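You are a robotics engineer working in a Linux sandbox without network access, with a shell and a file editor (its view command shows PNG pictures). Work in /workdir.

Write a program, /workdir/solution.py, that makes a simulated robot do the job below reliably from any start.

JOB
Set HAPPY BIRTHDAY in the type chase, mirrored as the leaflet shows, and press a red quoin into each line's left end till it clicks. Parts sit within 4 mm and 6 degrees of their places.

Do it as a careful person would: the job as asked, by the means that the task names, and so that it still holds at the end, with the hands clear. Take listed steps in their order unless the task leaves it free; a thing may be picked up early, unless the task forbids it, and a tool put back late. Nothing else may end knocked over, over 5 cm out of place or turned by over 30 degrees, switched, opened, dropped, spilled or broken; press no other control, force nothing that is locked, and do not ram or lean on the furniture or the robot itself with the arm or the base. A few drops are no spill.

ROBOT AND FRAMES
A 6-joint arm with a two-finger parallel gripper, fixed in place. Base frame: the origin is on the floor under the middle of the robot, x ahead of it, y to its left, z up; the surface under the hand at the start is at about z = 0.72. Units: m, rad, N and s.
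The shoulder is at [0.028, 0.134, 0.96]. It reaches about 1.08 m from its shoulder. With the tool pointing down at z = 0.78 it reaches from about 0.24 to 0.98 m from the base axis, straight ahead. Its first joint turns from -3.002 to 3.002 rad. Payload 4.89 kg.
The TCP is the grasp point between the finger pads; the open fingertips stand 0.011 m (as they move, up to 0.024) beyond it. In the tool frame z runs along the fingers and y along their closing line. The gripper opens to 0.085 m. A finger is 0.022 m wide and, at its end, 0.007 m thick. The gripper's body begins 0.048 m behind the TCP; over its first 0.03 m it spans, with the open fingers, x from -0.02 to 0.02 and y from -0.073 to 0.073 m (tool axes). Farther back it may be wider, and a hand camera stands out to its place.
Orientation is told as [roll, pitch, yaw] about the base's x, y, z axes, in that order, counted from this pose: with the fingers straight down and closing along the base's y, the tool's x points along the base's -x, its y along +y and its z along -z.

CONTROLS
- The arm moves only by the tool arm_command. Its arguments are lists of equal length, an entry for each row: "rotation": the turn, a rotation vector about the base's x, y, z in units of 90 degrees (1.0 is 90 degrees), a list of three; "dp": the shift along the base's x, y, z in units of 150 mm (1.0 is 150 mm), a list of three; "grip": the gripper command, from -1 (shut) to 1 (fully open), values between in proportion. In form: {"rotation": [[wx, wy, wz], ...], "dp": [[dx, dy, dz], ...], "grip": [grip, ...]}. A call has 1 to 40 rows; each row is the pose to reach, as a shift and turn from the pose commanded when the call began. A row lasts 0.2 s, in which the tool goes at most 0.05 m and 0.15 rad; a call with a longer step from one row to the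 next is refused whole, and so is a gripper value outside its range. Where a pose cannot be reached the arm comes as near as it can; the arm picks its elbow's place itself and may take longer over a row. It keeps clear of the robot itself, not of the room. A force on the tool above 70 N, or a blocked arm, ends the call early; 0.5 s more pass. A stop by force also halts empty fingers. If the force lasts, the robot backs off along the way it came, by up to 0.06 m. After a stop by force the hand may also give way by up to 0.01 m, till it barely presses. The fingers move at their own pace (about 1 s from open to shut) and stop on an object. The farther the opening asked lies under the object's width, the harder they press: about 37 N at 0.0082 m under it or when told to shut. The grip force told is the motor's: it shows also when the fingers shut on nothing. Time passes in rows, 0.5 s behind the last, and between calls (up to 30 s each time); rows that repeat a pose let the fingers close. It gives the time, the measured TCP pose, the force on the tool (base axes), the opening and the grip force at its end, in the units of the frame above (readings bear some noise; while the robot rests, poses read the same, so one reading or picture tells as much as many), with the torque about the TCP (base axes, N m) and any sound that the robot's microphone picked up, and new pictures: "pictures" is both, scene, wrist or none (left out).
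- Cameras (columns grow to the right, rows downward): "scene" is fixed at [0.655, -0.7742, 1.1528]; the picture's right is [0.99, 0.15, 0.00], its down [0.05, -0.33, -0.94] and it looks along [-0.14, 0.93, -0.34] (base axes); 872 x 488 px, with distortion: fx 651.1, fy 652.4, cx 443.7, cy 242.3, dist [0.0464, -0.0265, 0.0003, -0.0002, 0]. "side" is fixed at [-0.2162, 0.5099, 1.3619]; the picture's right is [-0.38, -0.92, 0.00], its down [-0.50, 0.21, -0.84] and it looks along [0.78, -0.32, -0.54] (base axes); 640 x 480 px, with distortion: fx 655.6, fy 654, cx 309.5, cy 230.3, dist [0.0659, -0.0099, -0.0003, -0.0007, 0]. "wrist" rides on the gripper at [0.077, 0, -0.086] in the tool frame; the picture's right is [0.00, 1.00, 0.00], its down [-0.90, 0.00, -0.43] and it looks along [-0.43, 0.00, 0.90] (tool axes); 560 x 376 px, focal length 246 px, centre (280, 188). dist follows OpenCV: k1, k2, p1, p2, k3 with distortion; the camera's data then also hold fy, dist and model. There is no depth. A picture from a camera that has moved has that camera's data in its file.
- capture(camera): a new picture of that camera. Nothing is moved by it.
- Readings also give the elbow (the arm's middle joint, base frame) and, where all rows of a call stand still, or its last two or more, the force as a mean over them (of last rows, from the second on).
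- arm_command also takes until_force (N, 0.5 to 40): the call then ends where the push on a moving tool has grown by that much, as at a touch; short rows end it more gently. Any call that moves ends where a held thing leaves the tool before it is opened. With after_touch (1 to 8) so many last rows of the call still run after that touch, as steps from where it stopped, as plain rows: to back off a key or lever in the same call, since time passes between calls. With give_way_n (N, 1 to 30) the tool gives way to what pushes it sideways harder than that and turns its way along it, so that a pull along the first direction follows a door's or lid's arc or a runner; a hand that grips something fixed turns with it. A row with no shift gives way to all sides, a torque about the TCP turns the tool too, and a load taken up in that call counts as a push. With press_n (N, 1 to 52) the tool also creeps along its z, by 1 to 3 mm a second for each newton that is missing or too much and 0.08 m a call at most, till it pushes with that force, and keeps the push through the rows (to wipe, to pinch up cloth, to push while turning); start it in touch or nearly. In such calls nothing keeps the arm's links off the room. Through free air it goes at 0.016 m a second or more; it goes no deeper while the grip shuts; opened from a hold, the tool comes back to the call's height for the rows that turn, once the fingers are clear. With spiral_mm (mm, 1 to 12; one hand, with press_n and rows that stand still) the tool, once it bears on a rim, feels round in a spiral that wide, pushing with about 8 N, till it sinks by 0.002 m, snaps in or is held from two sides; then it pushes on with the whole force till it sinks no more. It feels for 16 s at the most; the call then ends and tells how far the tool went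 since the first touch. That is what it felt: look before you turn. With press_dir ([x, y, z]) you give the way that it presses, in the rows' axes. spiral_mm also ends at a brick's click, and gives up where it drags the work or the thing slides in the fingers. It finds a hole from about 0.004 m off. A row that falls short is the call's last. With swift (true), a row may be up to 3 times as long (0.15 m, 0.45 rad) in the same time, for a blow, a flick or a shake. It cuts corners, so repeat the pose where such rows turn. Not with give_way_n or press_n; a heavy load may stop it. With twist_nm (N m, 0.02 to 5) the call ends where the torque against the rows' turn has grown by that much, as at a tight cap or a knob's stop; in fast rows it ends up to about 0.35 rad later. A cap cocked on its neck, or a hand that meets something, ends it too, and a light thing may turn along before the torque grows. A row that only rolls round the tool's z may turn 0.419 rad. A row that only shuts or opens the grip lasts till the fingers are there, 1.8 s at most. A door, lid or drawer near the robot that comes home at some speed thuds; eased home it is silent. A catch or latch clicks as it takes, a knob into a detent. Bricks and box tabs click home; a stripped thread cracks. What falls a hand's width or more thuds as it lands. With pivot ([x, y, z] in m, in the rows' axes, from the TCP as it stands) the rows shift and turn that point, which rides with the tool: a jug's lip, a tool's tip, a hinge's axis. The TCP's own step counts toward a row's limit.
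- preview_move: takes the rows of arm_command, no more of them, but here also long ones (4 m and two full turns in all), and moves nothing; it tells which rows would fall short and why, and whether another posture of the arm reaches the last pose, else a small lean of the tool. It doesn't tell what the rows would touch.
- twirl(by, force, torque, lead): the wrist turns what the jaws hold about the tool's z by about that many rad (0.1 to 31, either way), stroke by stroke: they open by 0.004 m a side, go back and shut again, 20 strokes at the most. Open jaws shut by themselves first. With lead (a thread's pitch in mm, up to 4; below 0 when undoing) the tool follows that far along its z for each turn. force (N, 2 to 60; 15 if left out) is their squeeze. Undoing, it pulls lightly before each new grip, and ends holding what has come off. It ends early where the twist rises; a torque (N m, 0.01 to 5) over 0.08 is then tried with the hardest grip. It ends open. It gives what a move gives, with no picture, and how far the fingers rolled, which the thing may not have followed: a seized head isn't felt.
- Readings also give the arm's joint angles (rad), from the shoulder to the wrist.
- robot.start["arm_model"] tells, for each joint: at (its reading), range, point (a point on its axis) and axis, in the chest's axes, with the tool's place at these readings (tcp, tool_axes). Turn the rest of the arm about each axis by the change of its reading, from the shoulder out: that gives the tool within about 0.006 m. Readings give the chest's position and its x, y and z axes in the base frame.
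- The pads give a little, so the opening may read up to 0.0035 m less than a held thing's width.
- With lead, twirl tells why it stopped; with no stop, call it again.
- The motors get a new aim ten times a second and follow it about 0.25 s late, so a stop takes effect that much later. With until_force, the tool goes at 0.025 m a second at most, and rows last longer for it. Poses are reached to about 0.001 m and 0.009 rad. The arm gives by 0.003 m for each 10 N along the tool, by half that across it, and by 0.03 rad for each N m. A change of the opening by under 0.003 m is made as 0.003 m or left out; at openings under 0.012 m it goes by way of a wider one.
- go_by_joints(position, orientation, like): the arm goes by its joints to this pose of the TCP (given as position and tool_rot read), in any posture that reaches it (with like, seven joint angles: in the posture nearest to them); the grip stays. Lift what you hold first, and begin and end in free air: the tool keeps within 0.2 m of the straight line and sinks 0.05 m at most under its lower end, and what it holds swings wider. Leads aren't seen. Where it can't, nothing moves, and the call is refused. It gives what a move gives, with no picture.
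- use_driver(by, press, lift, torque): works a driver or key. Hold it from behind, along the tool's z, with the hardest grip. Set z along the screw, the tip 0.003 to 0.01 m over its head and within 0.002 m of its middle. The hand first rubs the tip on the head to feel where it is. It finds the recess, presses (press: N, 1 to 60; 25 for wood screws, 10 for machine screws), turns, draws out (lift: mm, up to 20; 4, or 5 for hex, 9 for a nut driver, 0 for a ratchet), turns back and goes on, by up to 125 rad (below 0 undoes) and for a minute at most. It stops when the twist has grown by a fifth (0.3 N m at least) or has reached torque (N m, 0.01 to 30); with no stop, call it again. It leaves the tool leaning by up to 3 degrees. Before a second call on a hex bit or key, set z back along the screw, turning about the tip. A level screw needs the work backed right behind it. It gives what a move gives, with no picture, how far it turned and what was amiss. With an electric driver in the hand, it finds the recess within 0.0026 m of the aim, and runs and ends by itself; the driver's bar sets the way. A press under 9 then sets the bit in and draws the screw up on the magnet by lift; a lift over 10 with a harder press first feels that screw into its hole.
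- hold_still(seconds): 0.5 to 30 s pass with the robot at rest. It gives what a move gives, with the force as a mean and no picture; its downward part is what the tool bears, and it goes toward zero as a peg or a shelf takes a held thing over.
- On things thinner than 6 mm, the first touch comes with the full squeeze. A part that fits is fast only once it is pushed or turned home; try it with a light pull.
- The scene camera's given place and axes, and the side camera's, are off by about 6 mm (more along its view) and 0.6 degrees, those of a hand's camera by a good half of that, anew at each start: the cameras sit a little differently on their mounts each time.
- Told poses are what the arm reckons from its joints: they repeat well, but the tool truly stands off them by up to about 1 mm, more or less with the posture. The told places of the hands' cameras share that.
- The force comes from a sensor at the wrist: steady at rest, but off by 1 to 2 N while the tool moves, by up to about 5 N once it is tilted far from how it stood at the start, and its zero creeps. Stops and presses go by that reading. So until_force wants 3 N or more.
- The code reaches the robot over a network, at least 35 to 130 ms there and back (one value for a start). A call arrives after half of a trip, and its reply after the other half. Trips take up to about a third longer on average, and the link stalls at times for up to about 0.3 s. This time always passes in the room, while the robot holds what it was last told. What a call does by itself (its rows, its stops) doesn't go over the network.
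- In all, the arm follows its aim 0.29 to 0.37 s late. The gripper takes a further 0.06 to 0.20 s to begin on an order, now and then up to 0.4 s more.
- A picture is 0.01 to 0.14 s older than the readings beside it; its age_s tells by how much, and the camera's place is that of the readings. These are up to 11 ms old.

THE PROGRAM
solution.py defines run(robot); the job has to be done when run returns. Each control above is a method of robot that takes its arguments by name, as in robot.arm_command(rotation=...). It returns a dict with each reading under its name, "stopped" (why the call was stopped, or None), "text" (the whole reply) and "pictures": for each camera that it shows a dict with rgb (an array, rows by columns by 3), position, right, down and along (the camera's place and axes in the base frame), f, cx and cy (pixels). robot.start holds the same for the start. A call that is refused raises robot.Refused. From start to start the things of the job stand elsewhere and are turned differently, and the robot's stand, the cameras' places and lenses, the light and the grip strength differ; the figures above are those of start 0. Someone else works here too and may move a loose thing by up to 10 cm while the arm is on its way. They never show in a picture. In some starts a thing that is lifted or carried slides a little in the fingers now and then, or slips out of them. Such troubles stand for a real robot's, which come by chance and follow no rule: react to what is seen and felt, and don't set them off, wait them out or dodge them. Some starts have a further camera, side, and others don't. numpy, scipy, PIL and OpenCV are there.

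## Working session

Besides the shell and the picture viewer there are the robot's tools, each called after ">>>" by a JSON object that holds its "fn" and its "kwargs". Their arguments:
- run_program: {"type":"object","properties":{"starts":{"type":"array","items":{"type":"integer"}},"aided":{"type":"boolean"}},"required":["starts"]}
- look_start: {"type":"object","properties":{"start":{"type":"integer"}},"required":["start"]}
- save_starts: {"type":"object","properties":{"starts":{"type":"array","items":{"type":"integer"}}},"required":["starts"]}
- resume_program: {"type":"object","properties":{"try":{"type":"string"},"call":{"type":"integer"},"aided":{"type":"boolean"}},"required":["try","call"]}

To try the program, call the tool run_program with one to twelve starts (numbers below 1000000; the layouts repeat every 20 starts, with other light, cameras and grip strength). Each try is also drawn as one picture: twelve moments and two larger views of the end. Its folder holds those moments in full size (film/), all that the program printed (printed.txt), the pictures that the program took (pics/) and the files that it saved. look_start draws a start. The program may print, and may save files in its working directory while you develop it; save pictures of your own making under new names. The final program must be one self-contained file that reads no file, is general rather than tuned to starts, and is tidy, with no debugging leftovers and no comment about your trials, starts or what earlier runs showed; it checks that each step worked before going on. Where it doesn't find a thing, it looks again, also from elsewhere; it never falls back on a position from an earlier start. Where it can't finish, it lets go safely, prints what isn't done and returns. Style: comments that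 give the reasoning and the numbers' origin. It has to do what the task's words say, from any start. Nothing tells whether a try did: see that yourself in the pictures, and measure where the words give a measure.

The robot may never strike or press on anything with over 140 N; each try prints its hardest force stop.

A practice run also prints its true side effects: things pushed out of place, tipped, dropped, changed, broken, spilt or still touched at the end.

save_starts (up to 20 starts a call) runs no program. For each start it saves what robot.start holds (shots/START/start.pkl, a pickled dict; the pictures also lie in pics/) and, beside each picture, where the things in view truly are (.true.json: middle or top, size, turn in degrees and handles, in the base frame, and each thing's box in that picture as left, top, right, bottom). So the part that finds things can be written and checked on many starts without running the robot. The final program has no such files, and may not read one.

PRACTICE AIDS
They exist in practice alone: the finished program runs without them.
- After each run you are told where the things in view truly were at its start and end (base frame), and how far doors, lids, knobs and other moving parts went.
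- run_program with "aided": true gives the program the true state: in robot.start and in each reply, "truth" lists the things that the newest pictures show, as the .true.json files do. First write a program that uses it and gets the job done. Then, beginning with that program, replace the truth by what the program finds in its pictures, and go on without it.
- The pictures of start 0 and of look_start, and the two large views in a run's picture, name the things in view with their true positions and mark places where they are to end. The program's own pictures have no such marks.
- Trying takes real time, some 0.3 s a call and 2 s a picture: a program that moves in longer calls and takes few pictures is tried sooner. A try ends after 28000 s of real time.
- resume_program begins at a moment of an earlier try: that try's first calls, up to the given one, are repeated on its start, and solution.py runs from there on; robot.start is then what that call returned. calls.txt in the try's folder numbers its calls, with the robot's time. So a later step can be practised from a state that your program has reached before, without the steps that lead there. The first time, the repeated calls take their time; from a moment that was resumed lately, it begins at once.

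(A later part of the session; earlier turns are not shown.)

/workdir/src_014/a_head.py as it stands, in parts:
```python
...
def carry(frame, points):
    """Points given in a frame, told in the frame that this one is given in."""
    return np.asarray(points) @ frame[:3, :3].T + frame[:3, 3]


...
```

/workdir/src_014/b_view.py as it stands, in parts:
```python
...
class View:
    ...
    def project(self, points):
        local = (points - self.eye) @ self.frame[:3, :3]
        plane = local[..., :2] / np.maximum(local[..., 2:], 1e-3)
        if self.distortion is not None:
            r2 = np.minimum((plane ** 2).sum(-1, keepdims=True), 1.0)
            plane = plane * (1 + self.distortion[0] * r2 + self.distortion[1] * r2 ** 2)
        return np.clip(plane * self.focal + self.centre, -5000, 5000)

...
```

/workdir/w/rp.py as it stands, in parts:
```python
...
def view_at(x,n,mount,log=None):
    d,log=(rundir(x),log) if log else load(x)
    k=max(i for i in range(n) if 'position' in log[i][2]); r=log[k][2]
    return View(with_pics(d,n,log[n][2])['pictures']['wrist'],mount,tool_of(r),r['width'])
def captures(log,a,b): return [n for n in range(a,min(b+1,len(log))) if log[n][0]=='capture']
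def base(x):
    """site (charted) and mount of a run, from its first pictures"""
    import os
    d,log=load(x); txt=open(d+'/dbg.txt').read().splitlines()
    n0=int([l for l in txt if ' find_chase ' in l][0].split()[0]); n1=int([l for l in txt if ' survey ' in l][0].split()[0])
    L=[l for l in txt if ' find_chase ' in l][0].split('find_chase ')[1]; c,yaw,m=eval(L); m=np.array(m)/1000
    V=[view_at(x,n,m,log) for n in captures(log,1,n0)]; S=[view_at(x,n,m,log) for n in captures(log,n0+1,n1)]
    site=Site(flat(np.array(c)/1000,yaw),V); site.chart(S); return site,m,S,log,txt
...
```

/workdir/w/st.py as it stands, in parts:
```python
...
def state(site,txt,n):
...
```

```bash
cd /workdir && cat src/f_arm.py src/g_hold.py
```

```text
# ------------------------------------------------------------------------------------------------
# The arm. Its lengths are those of robot.start["arm_model"].
# ------------------------------------------------------------------------------------------------
SHOULDER_PLACE = np.array([0.06, 0, 0.96])      # on the first joint's axis
HAND_LENGTH = 0.242                             # from the last two joints' crossing to the TCP
WRIST_LINK, SIDE_OFFSET = 0.0997, 0.1333
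REACH = 0.805                                   # upper arm and forearm are 0.817 long when straight
ROOMY_RADIUS = 0.45                             # from here outward, previews find the hand free to turn
ROLL_LIMIT = 2.95                               # the last joint ends at 3.05


def hand(position, yaw, lean=(0, 0, 0)):
    """A tool pose whose camera looks toward `yaw`: pointing down, then leant by a rotation vector."""
    result = pose(position, lean)
    result[:3, :3] = result[:3, :3] @ flat((0, 0, 0), yaw)[:3, :3] @ DOWNWARD
    return result


def posture(tool):
    """The first and the last joint's angles for a tool pose, and the middles of the three wrist joints."""
    third = carry(tool, (0, 0, -HAND_LENGTH))
    x, y, _ = third - SHOULDER_PLACE
    swing = np.arctan2(y, x) - np.arcsin(min(1, SIDE_OFFSET / np.hypot(x, y)))
    sideways = np.array([-np.sin(swing), np.cos(swing), 0])
    link = unit(np.cross(tool[:3, 2], sideways))
    second = third - WRIST_LINK * link
    return swing, np.arctan2(tool[:3, 1] @ link, tool[:3, 1] @ sideways), (second - SIDE_OFFSET * sideways, second, third)


def roll_of(tool):
    return posture(tool)[1]


def stretch(tool):
    return norm(posture(tool)[2][0] - SHOULDER_PLACE)


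def reachable(tool):
    return abs(roll_of(tool)) < ROLL_LIMIT and stretch(tool) < REACH


def leant(tool):
    """The pose, leant outward about the TCP by as little as brings it within reach."""
    axis = unit(np.cross(tool[:3, 3] - SHOULDER_PLACE, UP))
    for _ in range(15):
        if stretch(tool) >= REACH:
            tool = turned(tool, 0.04 * axis, tool[:3, 3])
    return tool


def outward(tool):
    """The pose, moved straight away from the first joint's axis till the hand has room to turn."""
    away = (tool[:3, 3] - SHOULDER_PLACE) * (1, 1, 0)
    return shifted(tool, unit(away) * max(0, ROOMY_RADIUS - norm(away)))


def way(start, end, step, turn):
    """Poses along the straight line, turning the way round that keeps the last joint off its ends."""
    def numbers(tool):
        lean = lean_of(tool[:3, 2])
        swing, roll, _ = posture(tool)
        yaw = yaw_of(pose(rotvec=-lean)[:3, :3] @ tool[:3, :3] @ DOWNWARD)
        return np.r_[tool[:3, 3], swing - roll + wrap(yaw - swing + roll), lean]

    first = numbers(start)
    change = numbers(end) - first
    count = int(max(norm(change[:3]) / step, (abs(change[3]) + norm(change[4:])) / turn)) + 1
    return [hand(row[:3], row[3], row[4:]) for row in first + np.arange(1, count + 1)[:, None] / count * change]


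def ways(stops, step, turn):
    return [tool for start, end in zip(stops, stops[1:]) for tool in way(start, end, step, turn)]


class Arm:
    STEP, TURN = 0.045, 0.14        # per row, a little under the limits
    ROWS = 20                       # per call, so that a call never turns by half a turn

    def __init__(self, robot):
        self.robot, self.mount, self.opening = robot, np.zeros(6), FULL_OPENING
        self.heard = ""
        self.read(robot.start)

    def read(self, reply):
        """At rest and unloaded the tool is within 0.5 mm of its aim, so moves are counted from its reading."""
        self.tool = pose(reply["position"])
        self.tool[:3, :3] = Rotation.from_euler("xyz", reply["tool_rot"]).as_matrix() @ DOWNWARD
        self.width, self.stopped = reply["width"], reply.get("stopped")
        self.heard += str(reply.get("heard", ""))

    def rows(self, poses, start):
        return {"rotation": [(rotvec_of(tool[:3, :3] @ start[:3, :3].T) / (np.pi / 2)).tolist() for tool in poses],
                "dp": [((tool[:3, 3] - start[:3, 3]) / 0.15).tolist() for tool in poses],
                "grip": [float(np.clip(2 * self.opening / FULL_OPENING - 1, -1, 1))] * len(poses)}

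    def move(self, target, step=STEP, **options):
        """Go straight to a pose. Tells whether the arm was left to go all the way."""
        poses = way(self.tool, target, step, self.TURN)
        poses.append(poses[-1])     # lets the arm settle
        start = self.tool
        while poses:
            batch, poses = poses[:self.ROWS], poses[self.ROWS:]
            self.read(self.robot.arm_command(**self.rows(batch, start), **options))
            start = batch[-1]
            if self.stopped or ("until_force" not in options and norm(self.tool[:3, 3] - start[:3, 3]) > 0.01):
                return False
        return True

    def allows(self, stops):
        """Ask the robot whether it can pass through these poses without meeting itself."""
        poses = ways([self.tool] + stops, 0.2, 0.8)
        return "would fall short" not in self.robot.preview_move(**self.rows(poses, self.tool))

    def feel(self, shift, step=0.002, force=4):
        """Move slowly until something is touched. Tells whether it was."""
        return not self.move(shifted(self.tool, shift), step, until_force=force)

    def press(self, force):
        self.read(self.robot.arm_command(**self.rows([self.tool] * 15, self.tool), press_n=force))

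    def grip(self, opening):
        self.opening = opening
        self.read(self.robot.arm_command(**self.rows([self.tool] * 2, self.tool)))

    @property
    def holding(self):
        return self.width > self.opening + 0.004

    def look(self):
        return View(self.robot.capture(camera="wrist")["pictures"]["wrist"], self.mount, self.tool, self.width)
# ------------------------------------------------------------------------------------------------
# Ways to hold a part, and room for the hand
# ------------------------------------------------------------------------------------------------
SET_DEPTH = CHANNEL_DEPTH + 0.002       # fingertips this far over a part's base clear the chase's top
# The body is as the task gives it; the base, the camera and the joints' housings were read off pictures.
HAND_BODY = np.vstack([box_points((-0.022, -0.075, -0.078), (0.022, 0.075, -0.046), 0.012),
                       box_points((-0.042, -0.042, -0.22), (0.042, 0.042, -0.078), 0.021),
                       box_points((0.04, -0.022, -0.125), (0.102, 0.022, -0.074), 0.015)])
HOUSING = 0.07 * unit(box_points((-1, -1, -1), (1, 1, 0.1), 0.7))


@functools.lru_cache(maxsize=None)
def hand_points(*openings):
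    """Points that fill the hand at these openings, in the tool frame."""
    return np.vstack([HAND_BODY] + [box_points(low, high, 0.005 if high[2] > 0 else 0.01)
                                    for opening in openings for low, high in finger_boxes(opening)])


def has_room(tool, points, site, parts, margin):
    """Whether points that ride with the tool, and the wrist, keep this far from the site and the parts."""
    points = np.vstack([carry(tool, points)] + [middle + HOUSING for middle in posture(tool)[2]])
    if (points[:, 2] < site.ground(points) + margin).any():
        return False
    low = points[points[:, 2] < site.board_z + 0.07]
    for part in parts:
        local = (low - part.frame[:3, 3]) @ part.frame[:3, :3]
        if ((local > part.low - margin) & (local < np.append(part.high[:2], part.height) + margin)).all(1).any():
            return False
    return True


class Hold:
    """A grip on a part: the tool's pose in the part's frame, from the fingertips' middle and two directions."""

    def __init__(self, part, tips, backward, closing):
        self.span = float(np.abs(closing) @ (np.append(part.high[:2], part.height) - part.low))
        self.tool = np.eye(4)
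        self.tool[:3] = np.array([np.cross(backward, closing), closing, -backward,
                                  tips + fingertip(self.span) * backward]).T


def setting_holds(part):
    """Square from above and across the line. The fingers keep 1.5 mm short of the right-hand neighbour."""
    tips = np.array([min(0, part.width / 2 - FINGER_HALF - 0.0015), 0, SET_DEPTH])
    return [Hold(part, tips, UP, closing) for closing in AXES[[1, 4]]]


def moving_holds(part):
    """Grips that move a part as it lies, each with the part's direction that stays up.

    The plainest come first: upright and central, then to one side, then leant.
    """
    up, centre, half = part.upper_axis, (part.low + part.high) / 2, (part.high - part.low) / 2
    height = 2 * half @ np.abs(up)
    for lean, offset, depth, closing in itertools.product(
            (0, 0.15, -0.15, 0.3, -0.3), (0, 0.005, -0.005, 0.009, -0.009), (height / 2 - 0.002, height - 0.007),
            AXES[np.abs(AXES @ up) < 0.5]):
        yield Hold(part, centre + (depth - height / 2) * up + offset * np.cross(closing, up),
                   np.cos(lean) * up + np.sin(lean) * np.cross(closing, up), closing), up


def turning_holds(part):
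    """Slanted grips for a quarter turn toward lying face up, each with the part's direction that comes up.

    The tool leans one way before the turn and the other way after it, and the camera is on its upper side
    where it leans more. The tips clear the work top by 3 mm both times.
    """
    up, centre, half = part.upper_axis, (part.low + part.high) / 2, (part.high - part.low) / 2
    goals = [] if part.upright else [UP] if abs(up[2]) < 0.5 else AXES[[0, 3, 1, 4]]
    for goal, least, side in itertools.product(goals, np.radians((38, 45, 30)), (1, -1)):
        slant = least if side > 0 else np.pi / 2 - least
        tips = (centre + up * (FINGER_HALF * np.cos(slant) + 0.003 - half @ np.abs(up))
                + goal * (FINGER_HALF * np.sin(slant) + 0.003 - half @ np.abs(goal)))
        yield Hold(part, tips, np.cos(slant) * goal + np.sin(slant) * up, side * np.cross(up, goal)), goal


def backed(tool):
    """Where the last, straight stretch toward a grip begins: with the tips just over the part."""
    return tool @ pose((0, 0, -0.024))
```

```bash
cd /workdir && sed -n 1,290p src/h_job.py
```

```text
# ------------------------------------------------------------------------------------------------
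# The job
# ------------------------------------------------------------------------------------------------
class Upset(Exception):
    """A step went otherwise than planned. The part is looked for again and the step repeated."""


class Unfinished(Exception):
    """The job can't be carried on."""


class Compositor:
    CARRY = 0.045       # what travels keeps this far over the board: a block on its end is 36 mm high
    GAP = 0.003         # a part goes down this far from its neighbour and is then slid up to it

    def __init__(self, robot):
        self.arm, self.start, self.site = Arm(robot), robot.start, None
        self.loose = []                             # parts, in the base frame
        self.lines = [[] for _ in LINES]            # set parts, in the chase's frame
        self.locked = []                            # likewise the quoins that have clicked
        self.held = None                            # the part in the fingers, and the hold on it
        self.failed_grips = []                      # tool poses that aren't tried a second time
        self.surveys = 0                            # made since the last part was set

    @property
    def fixed(self):
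        return [part.at(self.site.chase @ part.frame) for part in itertools.chain(self.locked, *self.lines)]

    @property
    def missing(self):
        """The kinds that are still to be set, each as often as it is needed."""
        return ([kind for (_, kinds), line in zip(LINES, self.lines) for kind in kinds[len(line):]]
                + ["quoin"] * (len(LINES) - len(self.locked)))

    # ---- moving about --------------------------------------------------------------------------

    def go(self, target, **options):
        arrived = self.arm.move(target, **options)
        self.check_hold()
        if not arrived:
            raise Upset(f"the arm stopped short ({self.arm.stopped})")

    def feel(self, shift, step=0.002, force=4):
        touched = self.arm.feel(shift, step, force)
        self.check_hold()
        return touched

    def check_hold(self):
        if self.held and not self.arm.holding:
            self.held = None
            raise Upset("the part slipped out of the fingers")

    def bulk(self):
        """The hand with what it holds, in the tool frame."""
        points = hand_points(round(self.arm.opening, 3), round(self.arm.width, 3))
        if self.held:
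            part, hold = self.held
            inside = box_points(part.low, (*part.high[:2], part.height), 0.008)
            points = np.vstack([points, carry(np.linalg.inv(hold.tool), inside)])
        return points

    def route(self, target):
        """Up, across and down, on the lowest level that is clear; None if there is none.

        Near its own body the arm can hardly turn the hand. So it only goes where it can leave again
        straight outward, and it comes and goes that way where the direct one is barred.
        """
        bulk, parts = self.bulk(), self.loose + self.fixed
        for extra in (0, 0.03, 0.08, 0.16):
            level = self.site.board_z + self.CARRY + extra
            first, last = (leant(shifted(tool, max(0, level - carry(tool, bulk)[:, 2].min()) * UP))
                           for tool in (self.arm.tool, target))
            for stops in ([first, last], [first, outward(first), outward(last), last]):
                if (all(has_room(tool, bulk, self.site, parts, 0.004) for tool in ways(stops, 0.02, 0.2))
                        and self.arm.allows(stops + [target, last, outward(last)])):
                    return stops + [target]
        return None

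    def follow(self, stops):
        for stop in stops:
            if norm(stop[:3, 3] - self.arm.tool[:3, 3]) > 0.002 or np.abs(stop - self.arm.tool).max() > 0.02:
                self.go(stop)

    def travel(self, target):
        stops = self.route(target)
        if stops is None:       # from high over the chase the way to most places is free
            high = leant(shifted(self.arm.tool, max(0, self.site.board_z + 0.15 - self.arm.tool[2, 3]) * UP))
            self.follow([high, outward(high), self.overview()])
            stops = self.route(target)
        if stops is None:
            raise Upset("no clear way was found")
        self.follow(stops)

    def overview(self):
        return hand(carry(self.site.chase, (0, -0.04, 0.22)), yaw_of(self.site.chase) + np.pi / 2)

    # ---- looking -------------------------------------------------------------------------------

    def first_sight(self):
        """A rough pose of the chase and the hand camera's picture of it, from 0.25 m above."""
        top = TABLE_GUESS + BOARD_THICK + CHASE_HEIGHT
        sights = [spot_chase(View(picture), (0.4, 0.3, top), 0.8, 0.006) for picture in self.start["pictures"].values()]
        # The chase scores over 0.6 and other things under 0.35. Failing that, the hand camera sweeps round.
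        places = [chase[:3, 3] for score, chase in sorted(sights, key=lambda sight: -sight[0]) if score > 0.4]
        places += [carry(flat((0, 0, top), bearing), (0.6, 0, 0)) for bearing in (0.6, 1.1, 0.1, -0.5, -1.1)]
        self.go(shifted(self.arm.tool, max(0, top + 0.27 - self.arm.tool[2, 3]) * UP))
        for place in places:
            bearing = np.arctan2(place[1], place[0])
            self.go(hand(carry(flat(place, bearing), (-0.06, 0, 0.27)), bearing))
            view = self.arm.look()
            score, chase = spot_chase(view, place, 0.36, 0.004)
            chase, _, support = fit_chase([view], chase)
            if score > 0.4 and support > 15:
                return chase if chase[:2, 1] @ chase[:2, 3] > 0 else chase @ flat((0, 0, 0), np.pi), view
        raise Unfinished("the chase wasn't found")

    def find_chase(self):
        """Touch the chase's middle bar for its height, then calibrate the hand camera on its rim."""
        chase, view = self.first_sight()
        self.arm.opening = 0
        self.go(hand(carry(chase, (0, 0, fingertip(0) + 0.04)), yaw_of(chase)))
        chase = fit_chase([self.arm.look()], chase)[0]
        self.go(hand(carry(chase, (0, 0, fingertip(0) + 0.025)), yaw_of(chase)))
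        if not self.feel(-0.05 * UP):
            raise Unfinished("the chase wasn't felt")
        chase[2, 3] = self.arm.tool[2, 3] - fingertip(0)
        self.go(shifted(self.arm.tool, 0.04 * UP))
        self.arm.opening = FULL_OPENING
        views = [view]
        # Turning about the tool shows the camera's sideways error, pitching that along its view.
        for yaw, pitch in ((0, 0.4), (0, 0), (0.7, 0), (np.pi - 0.7, 0), (np.pi, 0), (np.pi, 0.4)):
            heading = flat(chase[:3, 3], yaw_of(chase) + yaw)
            self.go(hand(carry(heading, (-0.075 * pitch, 0, 0.106 - 0.1 * pitch)), yaw_of(heading), pitch * heading[:3, 1]))
            views.append(self.arm.look())
        chase, self.arm.mount, support = fit_chase(views, chase, self.arm.mount)
        if support < 30:        # of 84 points, some 55 are in view and fit
            raise Unfinished("the chase's rim wasn't made out")
        self.site = Site(facing_marks(chase, views), views)

    def track_chase(self, view, parts):
        """The arm's small errors change with its posture, so the chase is fitted anew in each close picture."""
        chase, _, support = fit_chase([view], self.site.chase, None, (6, 3, 2.5), 0.001, parts + self.fixed + self.loose)
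        if support < 4:         # even from beyond its end, with the fingers in the way, some 10 points show
            self.travel(self.overview())
            view = self.arm.look()
            rough = spot_chase(view, self.site.chase[:3, 3], 0.3, 0.003)[1]
            yaw = yaw_of(self.site.chase) + wrap(yaw_of(rough) - yaw_of(self.site.chase), np.pi)
            self.site.chase = fit_chase([view], flat(rough[:3, 3], yaw))[0]
            raise Upset("the chase wasn't where it was expected")
        self.site.chase = chase

    def look_at(self, place, height, yaws, sides):
        """Pictures of a place from beside it by these shares of the camera's height, at the first yaw that works.

        The place lies 15 degrees ahead of the camera's foot, clear of the fingers, or 30 where the hand can't get so near.
        """
        def vantage(side, ahead, yaw):
            camera = height - CAMERA_PLACE[2]
            heading = yaw - side
            return leant(hand(carry(flat(place, heading), (CAMERA_PLACE[0] - ahead * camera, side * camera, height)), heading))

        views = []
        for side in sorted(sides, key=lambda side: norm((vantage(side, 0.27, yaws[0]) - self.arm.tool)[:3, 3])):
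            for ahead, yaw in itertools.product((0.27, 0.58), yaws):
                target = vantage(side, ahead, yaw)
                stops = self.route(target) if reachable(target) else None
                if stops:
                    self.follow(stops)
                    views.append(self.arm.look())
                    break
        return views

    def survey(self):
        """Picture the work top, row by row, and find all loose parts. Each survey is wider than the last."""
        if self.surveys == 4:
            raise Unfinished("a part wasn't found")
        wider, self.surveys = 1 + 0.12 * self.surveys, self.surveys + 1
        self.travel(self.overview())
        views, columns = [self.arm.look()], np.array([0.33, 0.11, -0.11, -0.33]) * wider
        for row, y in enumerate((0.08, -0.06 * wider, -0.2 * wider)):
            for x in columns[::(-1) ** row]:
                views += self.look_at(carry(self.site.chase, (x, y, 0)), 0.19 * wider,
                                      yaw_of(self.site.chase) + np.pi / 2 + np.array([0, 1.2, -1.2, np.pi]), [0])
        self.site.chart(views)
        self.loose = detect(self.site, views, self.fixed, self.loose, self.missing, self.site.chase[:3, 3], 0.7)
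        # What only one picture shows, or none clearly, is worth a closer look while parts are lacking.
        for place in itertools.islice(glimpses(self.site, views, self.site.chase[:3, 3], 0.7, self.site.board_z + 0.01, 1, 0.06), 5):
            if len(self.loose) < len(self.missing):
                self.inspect(place, yaw_of(self.site.chase) + np.pi / 2)

    def inspect(self, place, yaw, wide=False):
        """Bring up to date what is known of the parts round a place. Wide, it takes in 0.16 m."""
        now = posture(self.arm.tool)
        yaws = sorted(yaw + np.arange(8) * np.pi / 4,
                      key=lambda other: 2 * abs(np.sin(other - yaw)) + abs(roll_of(hand(place, other)) - now[1]))
        views = self.look_at(place, 0.21 if wide else 0.085, yaws, (-0.22, 0.22))
        if wide:
            views += self.look_at(place, 0.21, yaws[::-1], (-0.22, 0.22))
        if views:
            self.loose = detect(self.site, views, self.fixed, self.loose, self.missing, place, 0.16 if wide else 0.07)

    def likeliest(self, kind):
        """The loose part to look at next for this kind: one that seems to be it, else one that may be."""
        def surplus(part):
            return sum(other.kind == part.kind and other.upright for other in self.loose) > self.missing.count(part.kind)

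        def rank(part):
            return (not (part.kind == kind and part.upright), part.upright and not surplus(part),
                    not self.setting_options(part), norm(part.middle - self.site.chase[:3, 3]))

        return min((part for part in self.loose if part.kind == kind
                    or part.letter and kind in OUTLINES and not (part.upright and part.seen_closely)), key=rank, default=None)

    def close_look(self, kind):
        """A part that has just been seen from close by, and that is of this kind or hides its face."""
        for _ in range(40):
            guess = self.likeliest(kind)
            if guess is None:
                self.survey()
                continue
            part = self.look_again(guess)
            if part and (part.kind == kind or not part.upright):
                return part
        raise Unfinished("a part wasn't made out")

    def look_again(self, guess):
        """The part as close pictures show it now, or None if it has been moved."""
        self.inspect(guess.middle, yaw_of(guess.frame))
        self.loose = [part for part in self.loose if part is not guess]
        part = min(self.loose, key=lambda part: norm(part.middle - guess.middle), default=None)
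        if part and part.seen_closely and norm(part.middle - guess.middle) < 0.02:
            return part
        print(f"{guess.kind}: not where it was; looking round")
        self.inspect(guess.middle, yaw_of(guess.frame), wide=True)
        return None

    # ---- planning ------------------------------------------------------------------------------

    def opening_for(self, part, hold):
        """The widest opening at which the hand gets round the part with this hold, or None."""
        tool = part.frame @ hold.tool
        others = [other for other in self.loose + self.fixed if norm(other.middle - part.middle) > 0.005]
        if reachable(tool) and stretch(shifted(backed(tool), 0.03 * UP)) < REACH:
            for slack in (0.018, 0.009):
                points = hand_points(round(hold.span, 3), round(hold.span + slack, 3))
                if all(has_room(stop, points, self.site, others, 0.0015) for stop in (tool, backed(tool))):
                    return hold.span + slack
        return None

    def setting_options(self, part):
        """Holds that take the part straight to the chase, those with the least turning of the wrist first."""
        if not part.upright or part.tilt > 0.6:
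            return []
        turns = (0, np.pi) if part.kind in SYMMETRIC else (0,)
        options = [(part.at(part.frame @ flat((0, 0, 0), turn)), hold) for turn in turns for hold in setting_holds(part)]
        rolls = [(roll_of(self.arm.tool), roll_of(posed.frame @ hold.tool), roll_of(self.site.chase @ hold.tool))
                 for posed, hold in options]
        return [options[k] for k in np.argsort(np.abs(np.diff(rolls)).sum(1))
                if abs(rolls[k][2]) < ROLL_LIMIT - 0.3 and self.opening_for(*options[k])]

    def free_spots(self, near):
        """Level places with room round them, well within reach, the nearest first."""
        site = self.site
        spots = site.grid[::7, ::7].reshape(-1, 3).copy()
        spots[:, 2] = site.floor(spots)
        room = np.min([norm((spots - part.middle)[:, :2]) - 0.02 for part in self.loose]
                      + [outside_by(site.chase, CHASE_HALF, spots), 1.6 * np.abs(site.off_board(spots)),
                         site.look_up(cv2.distanceTransform(1 - site.foreign, cv2.DIST_L2, 5), spots, 0) * site.CELL - 0.03], 0)
        radius = norm((spots - SHOULDER_PLACE)[:, :2])
        cost = norm(spots - near) + norm(spots - site.chase[:3, 3]) + 10 * np.maximum(0.06 - room, 0)
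        return [spots[k] for k in np.argsort(cost) if room[k] > 0.04 and 0.42 < radius[k] < 0.8]

    def resting_pose(self, part, hold, goal):
        """Where the held part can be put down with its direction `goal` up and be taken on from; or None."""
        level = moved(part, np.r_[0, 0, 0, lean_of(UP, part.frame[:3, :3] @ goal)])
        points = hand_points(round(hold.span, 3), round(hold.span + 0.018, 3))
        others = [other for other in self.loose + self.fixed if other is not part]
        for spot, turn in itertools.product(self.free_spots(part.middle)[:90:6], (0, 0.8, -0.8, 1.6, -1.6, 2.4, -2.4, np.pi)):
            rest = moved(level, np.r_[spot - (*level.middle[:2], level.corners[:, 2].min()), 0, 0, turn])
            tool = rest.frame @ hold.tool
            if (reachable(tool) and stretch(shifted(tool, 0.06 * UP)) < REACH and posture(tool)[2][1][2] > tool[2, 3] + 0.1
                    and has_room(tool, points, self.site, others, 0.0015)
                    and (self.setting_options(rest) or any(self.opening_for(rest, later) for later, _ in turning_holds(rest)))):
                return rest
        return None

    # ---- handling ------------------------------------------------------------------------------

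    def pick(self, part, hold):
        """Take the part up. Tells False, with nothing moved, if the arm has no way there or this grip has failed before."""
```

```bash
cd /workdir && sed -n 291,530p src/h_job.py
```

```text
        tool, self.arm.opening = part.frame @ hold.tool, self.opening_for(part, hold)
        tried = any(norm(failed[:3, 3] - tool[:3, 3]) < 0.002 and np.abs(failed - tool).max() < 0.07 for failed in self.failed_grips)
        stops = not tried and self.route(backed(tool))
        if not stops or not self.arm.allows(stops + [tool]):
            return False
        self.failed_grips.append(tool)
        self.follow(stops)
        if abs(self.arm.width - self.arm.opening) > 0.003:
            self.arm.grip(self.arm.opening)
        self.feel(tool[:3, 3] - self.arm.tool[:3, 3], 0.004, 6)
        if norm(tool[:3, 3] - self.arm.tool[:3, 3]) > 0.0025:
            raise Upset("the fingers didn't get down round the part")
        self.arm.grip(max(hold.span - 0.012, 0))
        # The pads may give by 3.5 mm, on broad faces by 0.3. A spacer is only 2.8 mm narrower the other way.
        if not (-0.0015 if part.kind == "spacer" and part.upright else -0.0045) < self.arm.width - hold.span < 0.0035:
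            raise Upset(f"the fingers shut to {self.arm.width * 1000:.0f} mm instead of {hold.span * 1000:.0f}")
        self.failed_grips.pop()
        self.loose = [other for other in self.loose if norm(other.middle - part.middle) > 0.005]
        self.held = (part, hold)
        if self.feel(0.012 * UP, 0.004, 12):
            self.held = None
            raise Upset("the part doesn't come up")
        return True

    def release(self, slack):
        self.held = None
        self.arm.grip(min(self.arm.width + slack, FULL_OPENING))
        self.go(leant(shifted(self.arm.tool, 0.04 * UP)))

    def put_down(self, rest):
        """Lower the held part onto a free spot by feel, as it may have slid in the fingers."""
        part, hold = self.held
        self.travel(shifted(rest.frame @ hold.tool, 0.018 * UP))
        if not self.feel(-0.045 * UP):
            raise Upset("the work top wasn't felt under the part")
        self.release(0.018)
        self.loose.append(rest)

    def rearrange(self, part):
        """Bring a part nearer to being settable: stand it up, or else move it to a roomy spot."""
        for hold, goal in itertools.chain(turning_holds(part), moving_holds(part)):
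            rest = self.opening_for(part, hold) and self.resting_pose(part, hold, goal)
            if rest and self.pick(part, hold):
                self.put_down(rest)
                return True
        return False

    def make_room(self, part):
        """Move one of the neighbours that leave the fingers no room."""
        for other in sorted(self.loose, key=lambda other: norm(other.middle - part.middle))[1:4]:
            if norm(other.middle - part.middle) < 0.08:
                other = self.look_again(other)
                if other is None or self.rearrange(other):
                    return
        raise Upset("the fingers have no room round the part")

    def fetch(self, kind):
        """Get a part of this kind into the fingers, held for setting. What lies in the chase or on another part goes first."""
        for _ in range(10):
            strays = [part for part in self.loose if self.site.over_chase(part.middle)
                      or part.corners[:, 2].min() > self.site.floor(part.corners).max() + 0.012]
            part = self.look_again(strays[0]) if strays else self.close_look(kind)
            if part is None:
                continue
            if not strays and any(self.pick(*option) for option in self.setting_options(part)):
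                return
            print(f"{part.kind}: moving it to a free spot first")
            if not self.rearrange(part):
                self.make_room(part)
        raise Unfinished("a part couldn't be got into a grip for setting")

    def seat(self, x, y):
        """Lower the held part into a channel at (x, y) till it stands on the floor."""
        part, hold = self.held
        slot = flat((x, y, -CHANNEL_DEPTH), 0)
        self.travel(shifted(self.site.chase @ slot @ hold.tool, 0.032 * UP))
        view = self.arm.look()
        # The pads square and centre the part, so it can only have slid between them. One picture can't tell
        # a slide along the line from one downward, so only as much is made good as the chamfers forgive.
        planned = part.at(self.arm.tool @ np.linalg.inv(hold.tool))
        seen = fit_part(planned, [view], np.array([np.r_[self.arm.tool[:3, 0], 0, 0, 0]]))
        slide = (seen.middle - planned.middle) @ self.site.chase[:3, 0]
        if abs(slide) > 0.0021:
            raise Upset("the part has slid in the fingers")
        self.track_chase(view, [seen])
        # The channel is 1 mm wider than the part, whose foot is chamfered. A miss ends on an edge, 9 to
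        # 10 mm too high; a part that has slid down in the fingers meets the floor up to 5 mm early.
        for aside in ((0, 0), (0, 0.8), (0, -0.8), (-1.2, 0), (1.2, 0), (0, 1.6), (0, -1.6)):
            tool = self.site.chase @ shifted(slot, np.append(aside, 0) / 1000 - (slide, 0, 0)) @ hold.tool
            for height, step in ((CHANNEL_DEPTH + 0.006, 0.004), (-0.004, 0.002)):
                touched = self.feel(tool[:3, 3] + height * UP - self.arm.tool[:3, 3], step)
                if touched:
                    break
            early = self.arm.tool[2, 3] - tool[2, 3]
            if touched and early < 0.0065:
                self.go(shifted(self.arm.tool, 0.0007 * UP))
                return
            self.go(shifted(self.arm.tool, max(0.003, CHANNEL_DEPTH + 0.006 - early) * UP))
        raise Upset("the part doesn't go into the channel")

    def slide(self, distance):
        """Slide the seated part along its channel till it bears on what is there, some 3 mm farther at most."""
        along = np.sign(distance) * self.site.chase[:3, 0]
        contact = self.arm.tool[:3, 3] @ along + abs(distance)
        for force in (3, 6):        # rubbing on the channel's wall may pass for the lighter touch
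            self.feel((contact + 0.003 - self.arm.tool[:3, 3] @ along) * along, 0.0006, force)
            if contact - self.arm.tool[:3, 3] @ along < 0.001:
                return

    def leave(self, x, y):
        """Let go of the seated part and see that it lies at (x, y). Gives it in the chase's frame."""
        kind = self.held[0].kind
        self.release(0.009)
        view = self.arm.look()
        depth = CHANNEL_DEPTH - QUOIN_TRAVEL * (kind == "quoin")
        part = fit_part(Part(kind, self.site.chase @ flat((x, y, -depth), 0), depth), [view], SLIDING)
        self.track_chase(view, [part])
        placed = part.at(np.linalg.inv(self.site.chase) @ part.frame)
        if norm(placed.frame[:2, 3] - (x, y)) > 0.0025 or abs(yaw_of(placed.frame)) > 0.06:
            self.loose.append(part)
            raise Upset("the part doesn't lie in its place")
        return placed

    def line_end(self, index):
        """The x at which what is set of a line ends on the left."""
        line = self.lines[index]
        return line[-1].frame[0, 3] - line[-1].width / 2 if line else CHANNEL_END

    def set_type(self, index, kind):
        x, y = self.line_end(index) - WIDTH[kind] / 2, LINES[index][0]
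        self.fetch(kind)
        self.seat(x - self.GAP, y)
        self.slide(self.GAP)
        self.lines[index].append(self.leave(x, y))

    def set_quoin(self, index):
        """Seat a quoin in the middle of the gap, slide it to the end wall and press it till it clicks."""
        x, y = -CHANNEL_END + WIDTH["quoin"] / 2, LINES[index][0]
        play = (self.line_end(index) + CHANNEL_END - WIDTH["quoin"]) / 2
        self.fetch("quoin")
        self.seat(x + play, y)
        self.slide(-play)
        quoin = self.leave(x, y)
        # Shut fingertips on its top push harder than a grip's friction would. It clicks at 20 to 30 N.
        self.arm.grip(0)
        self.go(hand(carry(self.site.chase @ quoin.frame, (0, 0, quoin.height + fingertip(0) + 0.005)),
                     yaw_of(self.arm.tool[:3, :3] @ DOWNWARD)))
        self.arm.heard = ""
        self.feel(-0.028 * UP, 0.0015, 36)
        if not self.arm.heard:
            self.arm.press(50)
        clicked = bool(self.arm.heard)
        self.arm.move(shifted(self.arm.tool, 0.07 * UP))    # up to 25 mm of this only unloads the arm
        if not clicked:
            self.loose.append(quoin.at(self.site.chase @ quoin.frame))
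            raise Upset("the quoin didn't click")
        self.locked.append(Part("quoin", flat((x, y, -CHANNEL_DEPTH), 0), CHANNEL_DEPTH))

    def recover(self):
        """Empty the hand without dropping anything, then see how things lie round it."""
        place = np.append(self.arm.tool[:2, 3], self.site.board_z + 0.01)
        if self.held:
            part, hold = self.held
            part = part.at(self.arm.tool @ np.linalg.inv(hold.tool))
            rest = self.resting_pose(part, hold, part.upper_axis)
            if rest is None:
                raise Unfinished("there is no free spot for the part")
            self.put_down(rest)
        else:
            if self.arm.holding:
                self.arm.grip(min(self.arm.width + 0.009, FULL_OPENING))
            self.go(leant(shifted(self.arm.tool, max(0, self.site.board_z + 0.085 - self.arm.tool[2, 3]) * UP)))
            self.inspect(place, yaw_of(self.site.chase) + np.pi / 2, wide=True)
            if len(self.loose) < len(self.missing):     # a lost part may lie in the hand's way, so it is sought at once
                self.survey()

    def persist(self, name, step, *arguments):
        """Repeat a step till it works."""
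        upset, self.surveys = False, 0
        for _ in range(10):
            try:
                if upset:
                    self.recover()
                return step(*arguments)
            except Upset as trouble:
                print(f"{name}: {trouble}")
                upset = True
        raise Unfinished(f"{name} didn't succeed")

    def proofread(self):
        """Look the chase over from two sides and name what isn't as the leaflet shows it."""
        views = [view for x in (0.06, -0.06) for view in self.look_at(
            carry(self.site.chase, (x, 0, 0)), 0.1, [yaw_of(self.site.chase) + np.pi / 2], (-0.22, 0.22))]
        for view in views:
            view.evidence = self.site.evidence(view)
        faults = []
        for part in self.fixed:
            near = best_views(views, part.middle)
            seen = fit_part(part, near, SLIDING)
            _, score, area = match(seen, near)
            if norm(seen.middle - part.middle) > 0.003 or abs(wrap(yaw_of(seen.frame) - yaw_of(part.frame))) > 0.09 or score < 0.1 * area:
                faults.append(part.kind)
        return faults

    def work(self):
        self.find_chase()
        self.persist("the survey", self.survey)
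        for index, (_, kinds) in enumerate(LINES):
            for kind in kinds:
                self.persist(kind, self.set_type, index, kind)
        for index in range(len(LINES)):
            self.persist("quoin", self.set_quoin, index)
        faults = self.proofread()
        if faults:
            raise Unfinished(f"out of place in the last look: {', '.join(faults)}")

    def withdraw(self):
        """Lower what is still held till it rests, let go and raise the hand."""
        arm = self.arm
        if self.held and arm.holding:
            arm.feel((self.site.table_z - arm.tool[2, 3]) * UP, 0.003)
            arm.grip(min(arm.width + 0.012, FULL_OPENING))
        arm.move(leant(shifted(arm.tool, max(0, TABLE_GUESS + 0.2 - arm.tool[2, 3]) * UP)))


def run(robot):
    job = Compositor(robot)
    try:
        job.work()
        print("HAPPY BIRTHDAY is set and both quoins have clicked.")
    except Exception as trouble:        # whatever the trouble is, the hand has to let go and get clear
        print(f"Not done: {trouble}. Still to be set: {', '.join(job.missing) or 'nothing'}.")
    job.withdraw()
```

```bash
cd /workdir && rm -rf src_016 && cp -r src src_016 && cd w && cat ed.py rp.py st.py lx.py b1.py | head -220
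```

```text
def sub(f,a,b):
    f='/workdir/src/'+f if '/' not in f else f
    s=open(f).read(); assert s.count(a)==1,(f,a,s.count(a)); open(f,'w').write(s.replace(a,b))
def between(f,a,z,b):
    f='/workdir/src/'+f if '/' not in f else f
    s=open(f).read(); assert s.count(a)==1,(f,a,s.count(a)); i=s.index(a); j=s.index(z,i+1) if z else len(s); open(f,'w').write(s[:i]+b+s[j:])
import sys; sys.path.insert(0,'/workdir/w')
from lib import *
np.set_printoptions(precision=3,suppress=True,linewidth=160)
def rundir(x): return sorted(glob.glob('/workdir/runs/*start%s'%x))[-1] if '_' not in str(x) else '/workdir/runs/'+x
def load(x):
    d=rundir(x); return d,pickle.load(open(d+'/log.pkl','rb'))
@functools.lru_cache(None)
def numbers(d):
    ns=sorted(int(f.split('/')[-1].split('_')[0]) for f in glob.glob(d+'/pics/*_wrist.png')); log=pickle.load(open(d+'/log.pkl','rb'))
    return dict(zip([0]+[n for n in range(len(log)) if log[n][0]=='capture'],ns))
def with_pics(d,n,r):
    r=dict(r); r['pictures']={k:dict(p,rgb=cv2.imread('%s/pics/%03d_%s.png'%(d,numbers(d)[n],k))[...,::-1].copy()) for k,p in r['pictures'].items()}; return r
class End(Exception): pass
class Fake:
    class Refused(Exception): pass
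    def __init__(s,x,stop=None):
        s.d,s.log=load(x); s.n=0; s.start=with_pics(s.d,0,s.log[0][2]); s.stop=stop
    def __getattr__(s,name):
        def f(**k):
            s.n+=1
            if s.n>=len(s.log) or (s.stop and s.n>s.stop): raise End('end')
            if s.log[s.n][0]!=name: raise End('diverged at %d: %s vs %s'%(s.n,name,s.log[s.n][0]))
            return with_pics(s.d,s.n,s.log[s.n][2])
        return f
def view_at(x,n,mount,log=None):
    d,log=(rundir(x),log) if log else load(x)
    k=max(i for i in range(n) if 'position' in log[i][2]); r=log[k][2]
    return View(with_pics(d,n,log[n][2])['pictures']['wrist'],mount,tool_of(r),r['width'])
def captures(log,a,b): return [n for n in range(a,min(b+1,len(log))) if log[n][0]=='capture']
def base(x):
    """site (charted) and mount of a run, from its first pictures"""
    import os
    d,log=load(x); txt=open(d+'/dbg.txt').read().splitlines()
    n0=int([l for l in txt if ' find_chase ' in l][0].split()[0]); n1=int([l for l in txt if ' survey ' in l][0].split()[0])
    L=[l for l in txt if ' find_chase ' in l][0].split('find_chase ')[1]; c,yaw,m=eval(L); m=np.array(m)/1000
    V=[view_at(x,n,m,log) for n in captures(log,1,n0)]; S=[view_at(x,n,m,log) for n in captures(log,n0+1,n1)]
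    site=Site(flat(np.array(c)/1000,yaw),V); site.chart(S); return site,m,S,log,txt
def show_site(site,S,parts=()):
    mos=np.nan_to_num(np.nanmedian([site.plan(v,v.rgb,0.725) for v in S],0))
    P=np.array([site.plan(v,site.evidence(v).max(-1),0.739) for v in S]); occ=np.nansum(P,0)/np.maximum(np.isfinite(P).sum(0),2)
    o=np.dstack([np.clip(occ,0,1)*255,np.clip(occ,0,1)*255,(site.heights-site.table_z)/0.12*255]).clip(0,255)
    e=np.abs(site.off_board(site.grid))<0.002; o[e]=(255,0,0)
    return [cv2.resize(x[::-1],None,fx=1.4,fy=1.4) for x in (mos,o)]
def desc(p): return '%s%s y%.0f t%.0f up%s'%(p.kind,np.round(p.middle*1000).astype(int).tolist(),np.degrees(yaw_of(p.frame)),np.degrees(p.tilt),p.upper_axis.astype(int).tolist())
def job_of(x):
    import os
    fn='/workdir/w/cache_%s.pkl'%x
    site,m,S,log,txt=base(x); job=Compositor(Fake(x)); job.site=site; job.arm.mount=m
    if not os.path.exists(fn): pickle.dump([(p.kind,p.frame) for p in detect(site,S,[],[],list(WIDTH),site.chase[:3,3],0.7)],open(fn,'wb'))
    job.loose=[Part(*p) for p in pickle.load(open(fn,'rb'))]; return job,log,txt
"""state of a logged run at a call number: set parts, and what is missing"""
from rp import *
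import re, warnings; warnings.simplefilter('ignore')
def state(site,txt,n):
    lines=[[],[]]; locked=[]; chase=site.chase.copy()
    for l in txt:
        w=l.split()
        if not w[0].isdigit() or int(w[0])>n: break
        if w[2]=='track_chase':
            c,yaw=re.match(r'\((\[.*?\]), np.float64\((.*?)\)',l.split('track_chase ')[1]).groups(); chase=flat(np.append(np.array(eval(c))/1000,chase[2,3]),np.radians(float(yaw)))
        if w[2]=='leave':
            k,d,a=eval(l.split('leave ')[1])
            if k=='quoin': continue
            i=0 if len(lines[0])<7 else 1; L=lines[i]; end=L[-1].frame[0,3]-L[-1].width/2 if L else CHANNEL_END
            L.append(Part(k,flat((end-WIDTH[k]/2+d[0]/1000,LINES[i][0]+d[1]/1000,-CHANNEL_DEPTH),np.radians(a)),CHANNEL_DEPTH))
        if w[2]=='set_quoin': locked.append(Part('quoin',flat((-CHANNEL_END+0.01,LINES[len(locked)][0],-CHANNEL_DEPTH),0),CHANNEL_DEPTH))
    site.chase=chase
    missing=[k for (_,ks),L in zip(LINES,lines) for k in ks[len(L):]]+['quoin']*(2-len(locked))
    return [p.at(chase@p.frame) for p in locked+lines[0]+lines[1]],missing
from st import *
import lib
ident=identify
def spy(point,near,kinds):
    r=ident(point,near,kinds); print('  ident',point,desc(r),np.round(match(r,near,STILL,MATERIALS)[1:]),np.round(match(r,near,STILL,EDGES)[1:]),within_reach(r,near)); return r
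lib.identify=spy
pl=plausible
def spy2(p,v):
    r=pl(p,v); print('  plaus',desc(p),r,np.round(match(p,v,STILL,MATERIALS)[1:]),np.round(match(p,v,STILL,EDGES)[1:]),within_reach(p,v)); return r
lib.plausible=spy2
for x,b in [c.split(':') for c in sys.argv[1:]]:
    b=int(b); site,m,S,log,txt=base(x); l=[l for l in txt if l.startswith('%d '%b) and ' look_again ' in l][0]
    r=np.array(re.findall(r'\[(.*?), (.*?), (.*?)\]',l)[-1],float)/1000
    fixed,missing=state(site,txt,b); V=[view_at(x,c,m,log) for c in captures(log,b-40,b)[-2:]]
    print(l); print([desc(p) for p in detect(site,V,fixed,[],missing,r,0.04)])
from st import *
import lib
ident=identify; calls=[]
def spy(point,near,kinds):
    r=ident(point,near,kinds); calls.append((point,r)); return r
lib.identify=spy
for x in sys.argv[1:]:
    site,m,S,log,txt=base(x)
    for i,l in enumerate(txt):
        if 'slipped' not in l: continue
        a=int(l.split()[0]); b=int(txt[i+1].split()[0])
        if 'inspect' not in txt[i+1]: continue
        fixed,missing=state(site,txt,a)
        k=max(j for j in range(a+1) if 'position' in log[j][2]); place=np.append(log[k][2]['position'][:2],site.board_z+0.01)
        if not fixed or min(norm((place-p.middle)[:2]) for p in fixed)>0.14: continue
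        V=[view_at(x,n,m,log) for n in captures(log,a+1,b)]; calls.clear(); t=time.time()
        P=detect(site,V,fixed,[],missing,place,0.16)
        print(x,a,l.split()[3],len(V),'%.0fs'%(time.time()-t),'on-type tries',sum(p[2]>0.76 for p,_ in calls),'others',sum(p[2]<0.76 for p,_ in calls),[desc(p) for p in P if site.over_chase(p.middle)],flush=True)
```

```bash
cd /workdir/w && python c.py 016_start309 1745 1790 2>&1 | head -80 || true; cat c.py
```

```text
1745 12 dp [ -0.2   0.3 -20.6] {'until_force': 4} -> [328.  478.2 778.1] [-0.   -0.   -3.14] F [0.7 0.1 0.1] w36.0 t2044 stopped in row 6: the force on the tool changed by as much as was asked; the commanded pose now lies on the row's line, as far along as the tool got 
1746 2 dp [0.  0.  6.5] {} -> [328.  478.1 784.9] [ 0.   -0.   -3.14] F [ 0.5  0.1 -0.4] w36.0 t2045  
1747 2 dp [-1.2  0.7 -0.3] {'until_force': 4} -> [326.3 478.7 785. ] [ 0.   -0.   -3.14] F [ 0.7  0.2 -0.5] w36.0 t2046  
1748 12 dp [  0.5   0.1 -20.4] {'until_force': 4} -> [326.9 478.9 777.9] [ 0.   -0.   -3.14] F [1.1 0.1 0.4] w36.0 t2048 stopped in row 7: the force on the tool changed by as much as was asked; the commanded pose now lies on the row's line, as far along as the tool got 
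1749 2 dp [0.  0.  6.7] {} -> [326.6 479.  784.3] [ 0.   -0.   -3.14] F [ 0.4  0.  -0.5] w36.0 t2049  
1750 2 dp [ 2.6 -0.2  0.3] {'until_force': 4} -> [329.5 478.6 785.1] [ 0.   -0.   -3.14] F [ 0.6 -0.2 -0.3] w36.0 t2050  
1751 12 dp [ -0.3   0.2 -20.5] {'until_force': 4} -> [329.8 478.9 769.2] [ 0.   -0.   -3.14] F [ 1.  -0.1  0.5] w36.0 t2053 stopped in row 11: the force on the tool changed by as much as was asked; the commanded pose now lies on the row's line, as far along as the tool got 
1752 2 dp [0.  0.  0.7] {} -> [329.6 479.2 770.1] [ 0.   -0.   -3.14] F [ 0.8 -0.1 -0.1] w36.0 t2054  
1753 8 dp [-4.1  0.   0. ] {'until_force': 3} -> [329.2 479.2 770. ] [ 0.    0.   -3.14] F [1.2 0.1 0.1] w36.0 t2056 stopped in row 5: the force on the tool changed by as much as was asked; the commanded pose now lies on the row's line, as far along as the tool got 
1754 2 dp [0. 0. 0.] {} -> [329.3 479.2 770. ] [ 0.    0.   -3.14] F [ 0.6  0.  -0.3] w44.8 t2057  
1755 2 dp [ 0.  0. 40.] {} -> [328.7 478.6 810.1] [ 0.    0.   -3.14] F [ 0.8  0.1 -0.3] w44.8 t2058  
1756 capture
1757 2 dp [0.  0.  3.5] {} -> [329.  478.7 813. ] [ 0.    0.   -3.14] F [ 0.7  0.2 -0.4] w44.8 t2060  
1758 preview_move False 
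1759 11 dp [ 63.9  11.1 135.6] {} -> [393.3 489.9 949.1] [-0.   -0.    1.79] F [ 0.3 -0.1 -0.7] w44.8 t2063  
1760 capture
1761 preview_move False 
1762 5 dp [-128.8    0.3   -0.5] {} -> [264.  490.2 948.8] [0.   0.   1.35] F [ 0.9  0.2 -0.3] w44.8 t2065  
1763 capture
1764 preview_move False 
1765 15 dp [ 27.2 -64.9  -0.2] {} -> [291.6 425.5 948.1] [-0.   -0.   -0.57] F [ 0.8  0.3 -0.2] w44.8 t2068  
1766 capture
1767 preview_move False 
1768 5 dp [90.6 90.3  0.5] {} -> [382.7 515.5 948.8] [ 0.    0.   -1.01] F [ 0.8  0.  -0.1] w44.8 t2070  
1769 capture
1770 preview_move False 
1771 20 dp [ 49.  -46.2  14.8] {} -> [430.8 469.6 963.7] [0.   0.   1.57] F [ 0.8  0.3 -0.5] w44.8 t2087  
1772 capture
1773 preview_move False 
1774 9 dp [331.3 121.2 -30.1] {} -> [762.3 590.3 933. ] [-0.12 -0.1   1.57] F [ 0.7 -0.1 -0.3] w44.8 t2090  
1775 capture
1776 preview_move False 
1777 6 dp [-220.2    1.1    0.6] {} -> [542.1 592.  934.2] [-0.   -0.    1.56] F [ 0.8  0.  -0.1] w44.8 t2092  
1778 capture
1779 preview_move False 
1780 6 dp [-220.     0.1   -0.6] {} -> [321.9 591.8 933.3] [ 0.   -0.    1.57] F [ 0.9  0.1 -0.5] w44.8 t2095  
1781 capture
1782 preview_move False 
1783 6 dp [-219.8    0.9    0.3] {} -> [101.9 593.  934. ] [0.   0.   1.57] F [ 0.8  0.2 -0.4] w44.8 t2097  
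1784 capture
1785 preview_move False 
1786 5 dp [  -0.2 -140.3   -0.4] {} -> [102.3 452.3 932.6] [0.   0.   1.56] F [ 0.6  0.4 -0.3] w44.8 t2099  
1787 capture
1788 preview_move False 
1789 6 dp [219.4  -0.2   1. ] {} -> [322. 452. 934.] [-0.    0.    1.57] F [ 0.4  0.  -0.3] w44.8 t2101  
1790 capture
from rp import *
# c.py START a b : list calls
d,log=load(sys.argv[1])
for n in range(int(sys.argv[2]),min(int(sys.argv[3])+1,len(log))):
    name,k,r=log[n]
    if name in('capture',): print(n,name); continue
    if name=='preview_move': print(n,name,'would fall short' in r, str(r.get('would fall short',''))[:150]); continue
    print(n,len(k.get('dp',[])),'dp',(np.array(k['dp'][-1])*150).round(1) if 'dp' in k else '', {a:b for a,b in k.items() if a not in('dp','rotation','grip')},'->',(np.array(r['position'])*1000).round(1),np.round(r['tool_rot'],2),'F',np.round(r['wrist_force'],1),'w%.1f'%(r['width']*1000),'t%.0f'%r['clock'],r.get('stopped') or '',r.get('heard',''))
```

```bash
cd /workdir/w && cat lib.py | head -60; cat > z1.py <<'E'
from st import *
import lib
x='016_start309'
site,m,S,log,txt=base(x)
for l in txt:
    if l.split()[0].isdigit() and 1735<int(l.split()[0])<1900: print(l[:200])
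fixed,missing=state(site,txt,1757)
V=[view_at(x,n,m,log) for n in captures(log,1757,1769)]
end=carry(site.chase,(-0.1,-0.0308,0))
tiles=[]
for v in V+[view_at(x,1756,m,log)]:
    c=v.project(end).astype(int); r=45
    im=cv2.copyMakeBorder(v.rgb,r,r,r,r,0)[c[1]:c[1]+2*r,c[0]:c[0]+2*r]
    tiles.append(cv2.resize(im,(360,360),interpolation=cv2.INTER_CUBIC))
cv2.imwrite('m.png',np.hstack(tiles)[...,::-1].clip(0,255))
E
python z1.py
```

```text
import glob,pickle,time,sys
src=''.join(open(f).read() for f in sorted(glob.glob('/workdir/src/*.py')))
exec(compile(src,'src','exec'),globals())
def tool_of(r):
    T=np.eye(4); T[:3,:3]=Rotation.from_euler('xyz',r['tool_rot']).as_matrix()@DOWNWARD; T[:3,3]=r['position']; return T
def kind_of(th): return {'spacing':'spacer','spring':'quoin'}.get(th['name'].split()[0]) or th['name'].split()[1].upper()
def truth_part(th):
    c=np.array(th['centre']); c[2]=0.720 if c[2]<0.735 else 0.7288
    return Part(kind_of(th),flat(c,np.radians(th['yaw'])))
def datasets():
    cal=pickle.load(open('/workdir/w/cal.pkl','rb'))
    for f,x in cal.items():
        D=pickle.load(open(f,'rb')); m=np.r_[x[:3],-x[3:6]]
        for r in D['log']: r['view']=View(r['pictures']['wrist'],m,tool_of(r),r['width'])
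        D['name']=f[14:-8]; D['chase']=flat([x[6],x[7],x[9]],x[8]); D['mount']=m
        yield D
def outline(im,part,view,s,col=(0,255,0),off=(0,0)):
    c=part.draw(view,np.array(off),np.array([im.shape[1]//s,im.shape[0]//s]),s)
    e=(c!=np.roll(c,1,0))|(c!=np.roll(c,1,1)); im[:e.shape[0],:e.shape[1]][e]=col
def tile(part,view,s=3,n=100,more=()):
    p=view.project(part.middle); o=np.clip((p-n/2).astype(int),0,view.size-n)
    im=cv2.resize(crop(view.rgb*(0.6+0.4*view.clear[...,None])+(1-view.clear[...,None])*[40,0,40],o,(n,n)),None,fx=s,fy=s,interpolation=cv2.INTER_CUBIC).clip(0,255).astype(np.uint8)
    for q in more: outline(im,q,view,s,(255,0,255),o)
    outline(im,part,view,s,(0,255,0),o); return im
def sheet(ims,cols,fn='/workdir/w/m.png'):
    ims=list(ims)
    while len(ims)%cols: ims.append(ims[0]*0)
    cv2.imwrite(fn,np.vstack([np.hstack(ims[i:i+cols]) for i in range(0,len(ims),cols)])[...,::-1].astype(np.uint8))
1737 2031s track_chase ([432.2, 509.3], np.float64(-0.18), 1.1, np.float64(0.1))
1752 2054s seat ([-100.4, -30.8], [-100.1, -30.4, -8.5])
1753 2056s slide [-100.3, -30.4, -8.6]
1756 2058s track_chase ([431.9, 509.3], np.float64(-0.17), '', np.float64(0.0))
1756 2058s PRINT quoin: the part doesn't lie in its place
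1769 2070s inspect (0, 1)
1879 2153s inspect (0, 1)
1887 2177s inspect (0, 1)
1897 2200s inspect (0, 1)Traceback (most recent call last):
  File "/workdir/w/z1.py", line 6, in <module>
    if l.split()[0].isdigit() and 1735<int(l.split()[0])<1900: print(l[:200])
       ~~~~~~~~~^^^
IndexError: list index out of range
```

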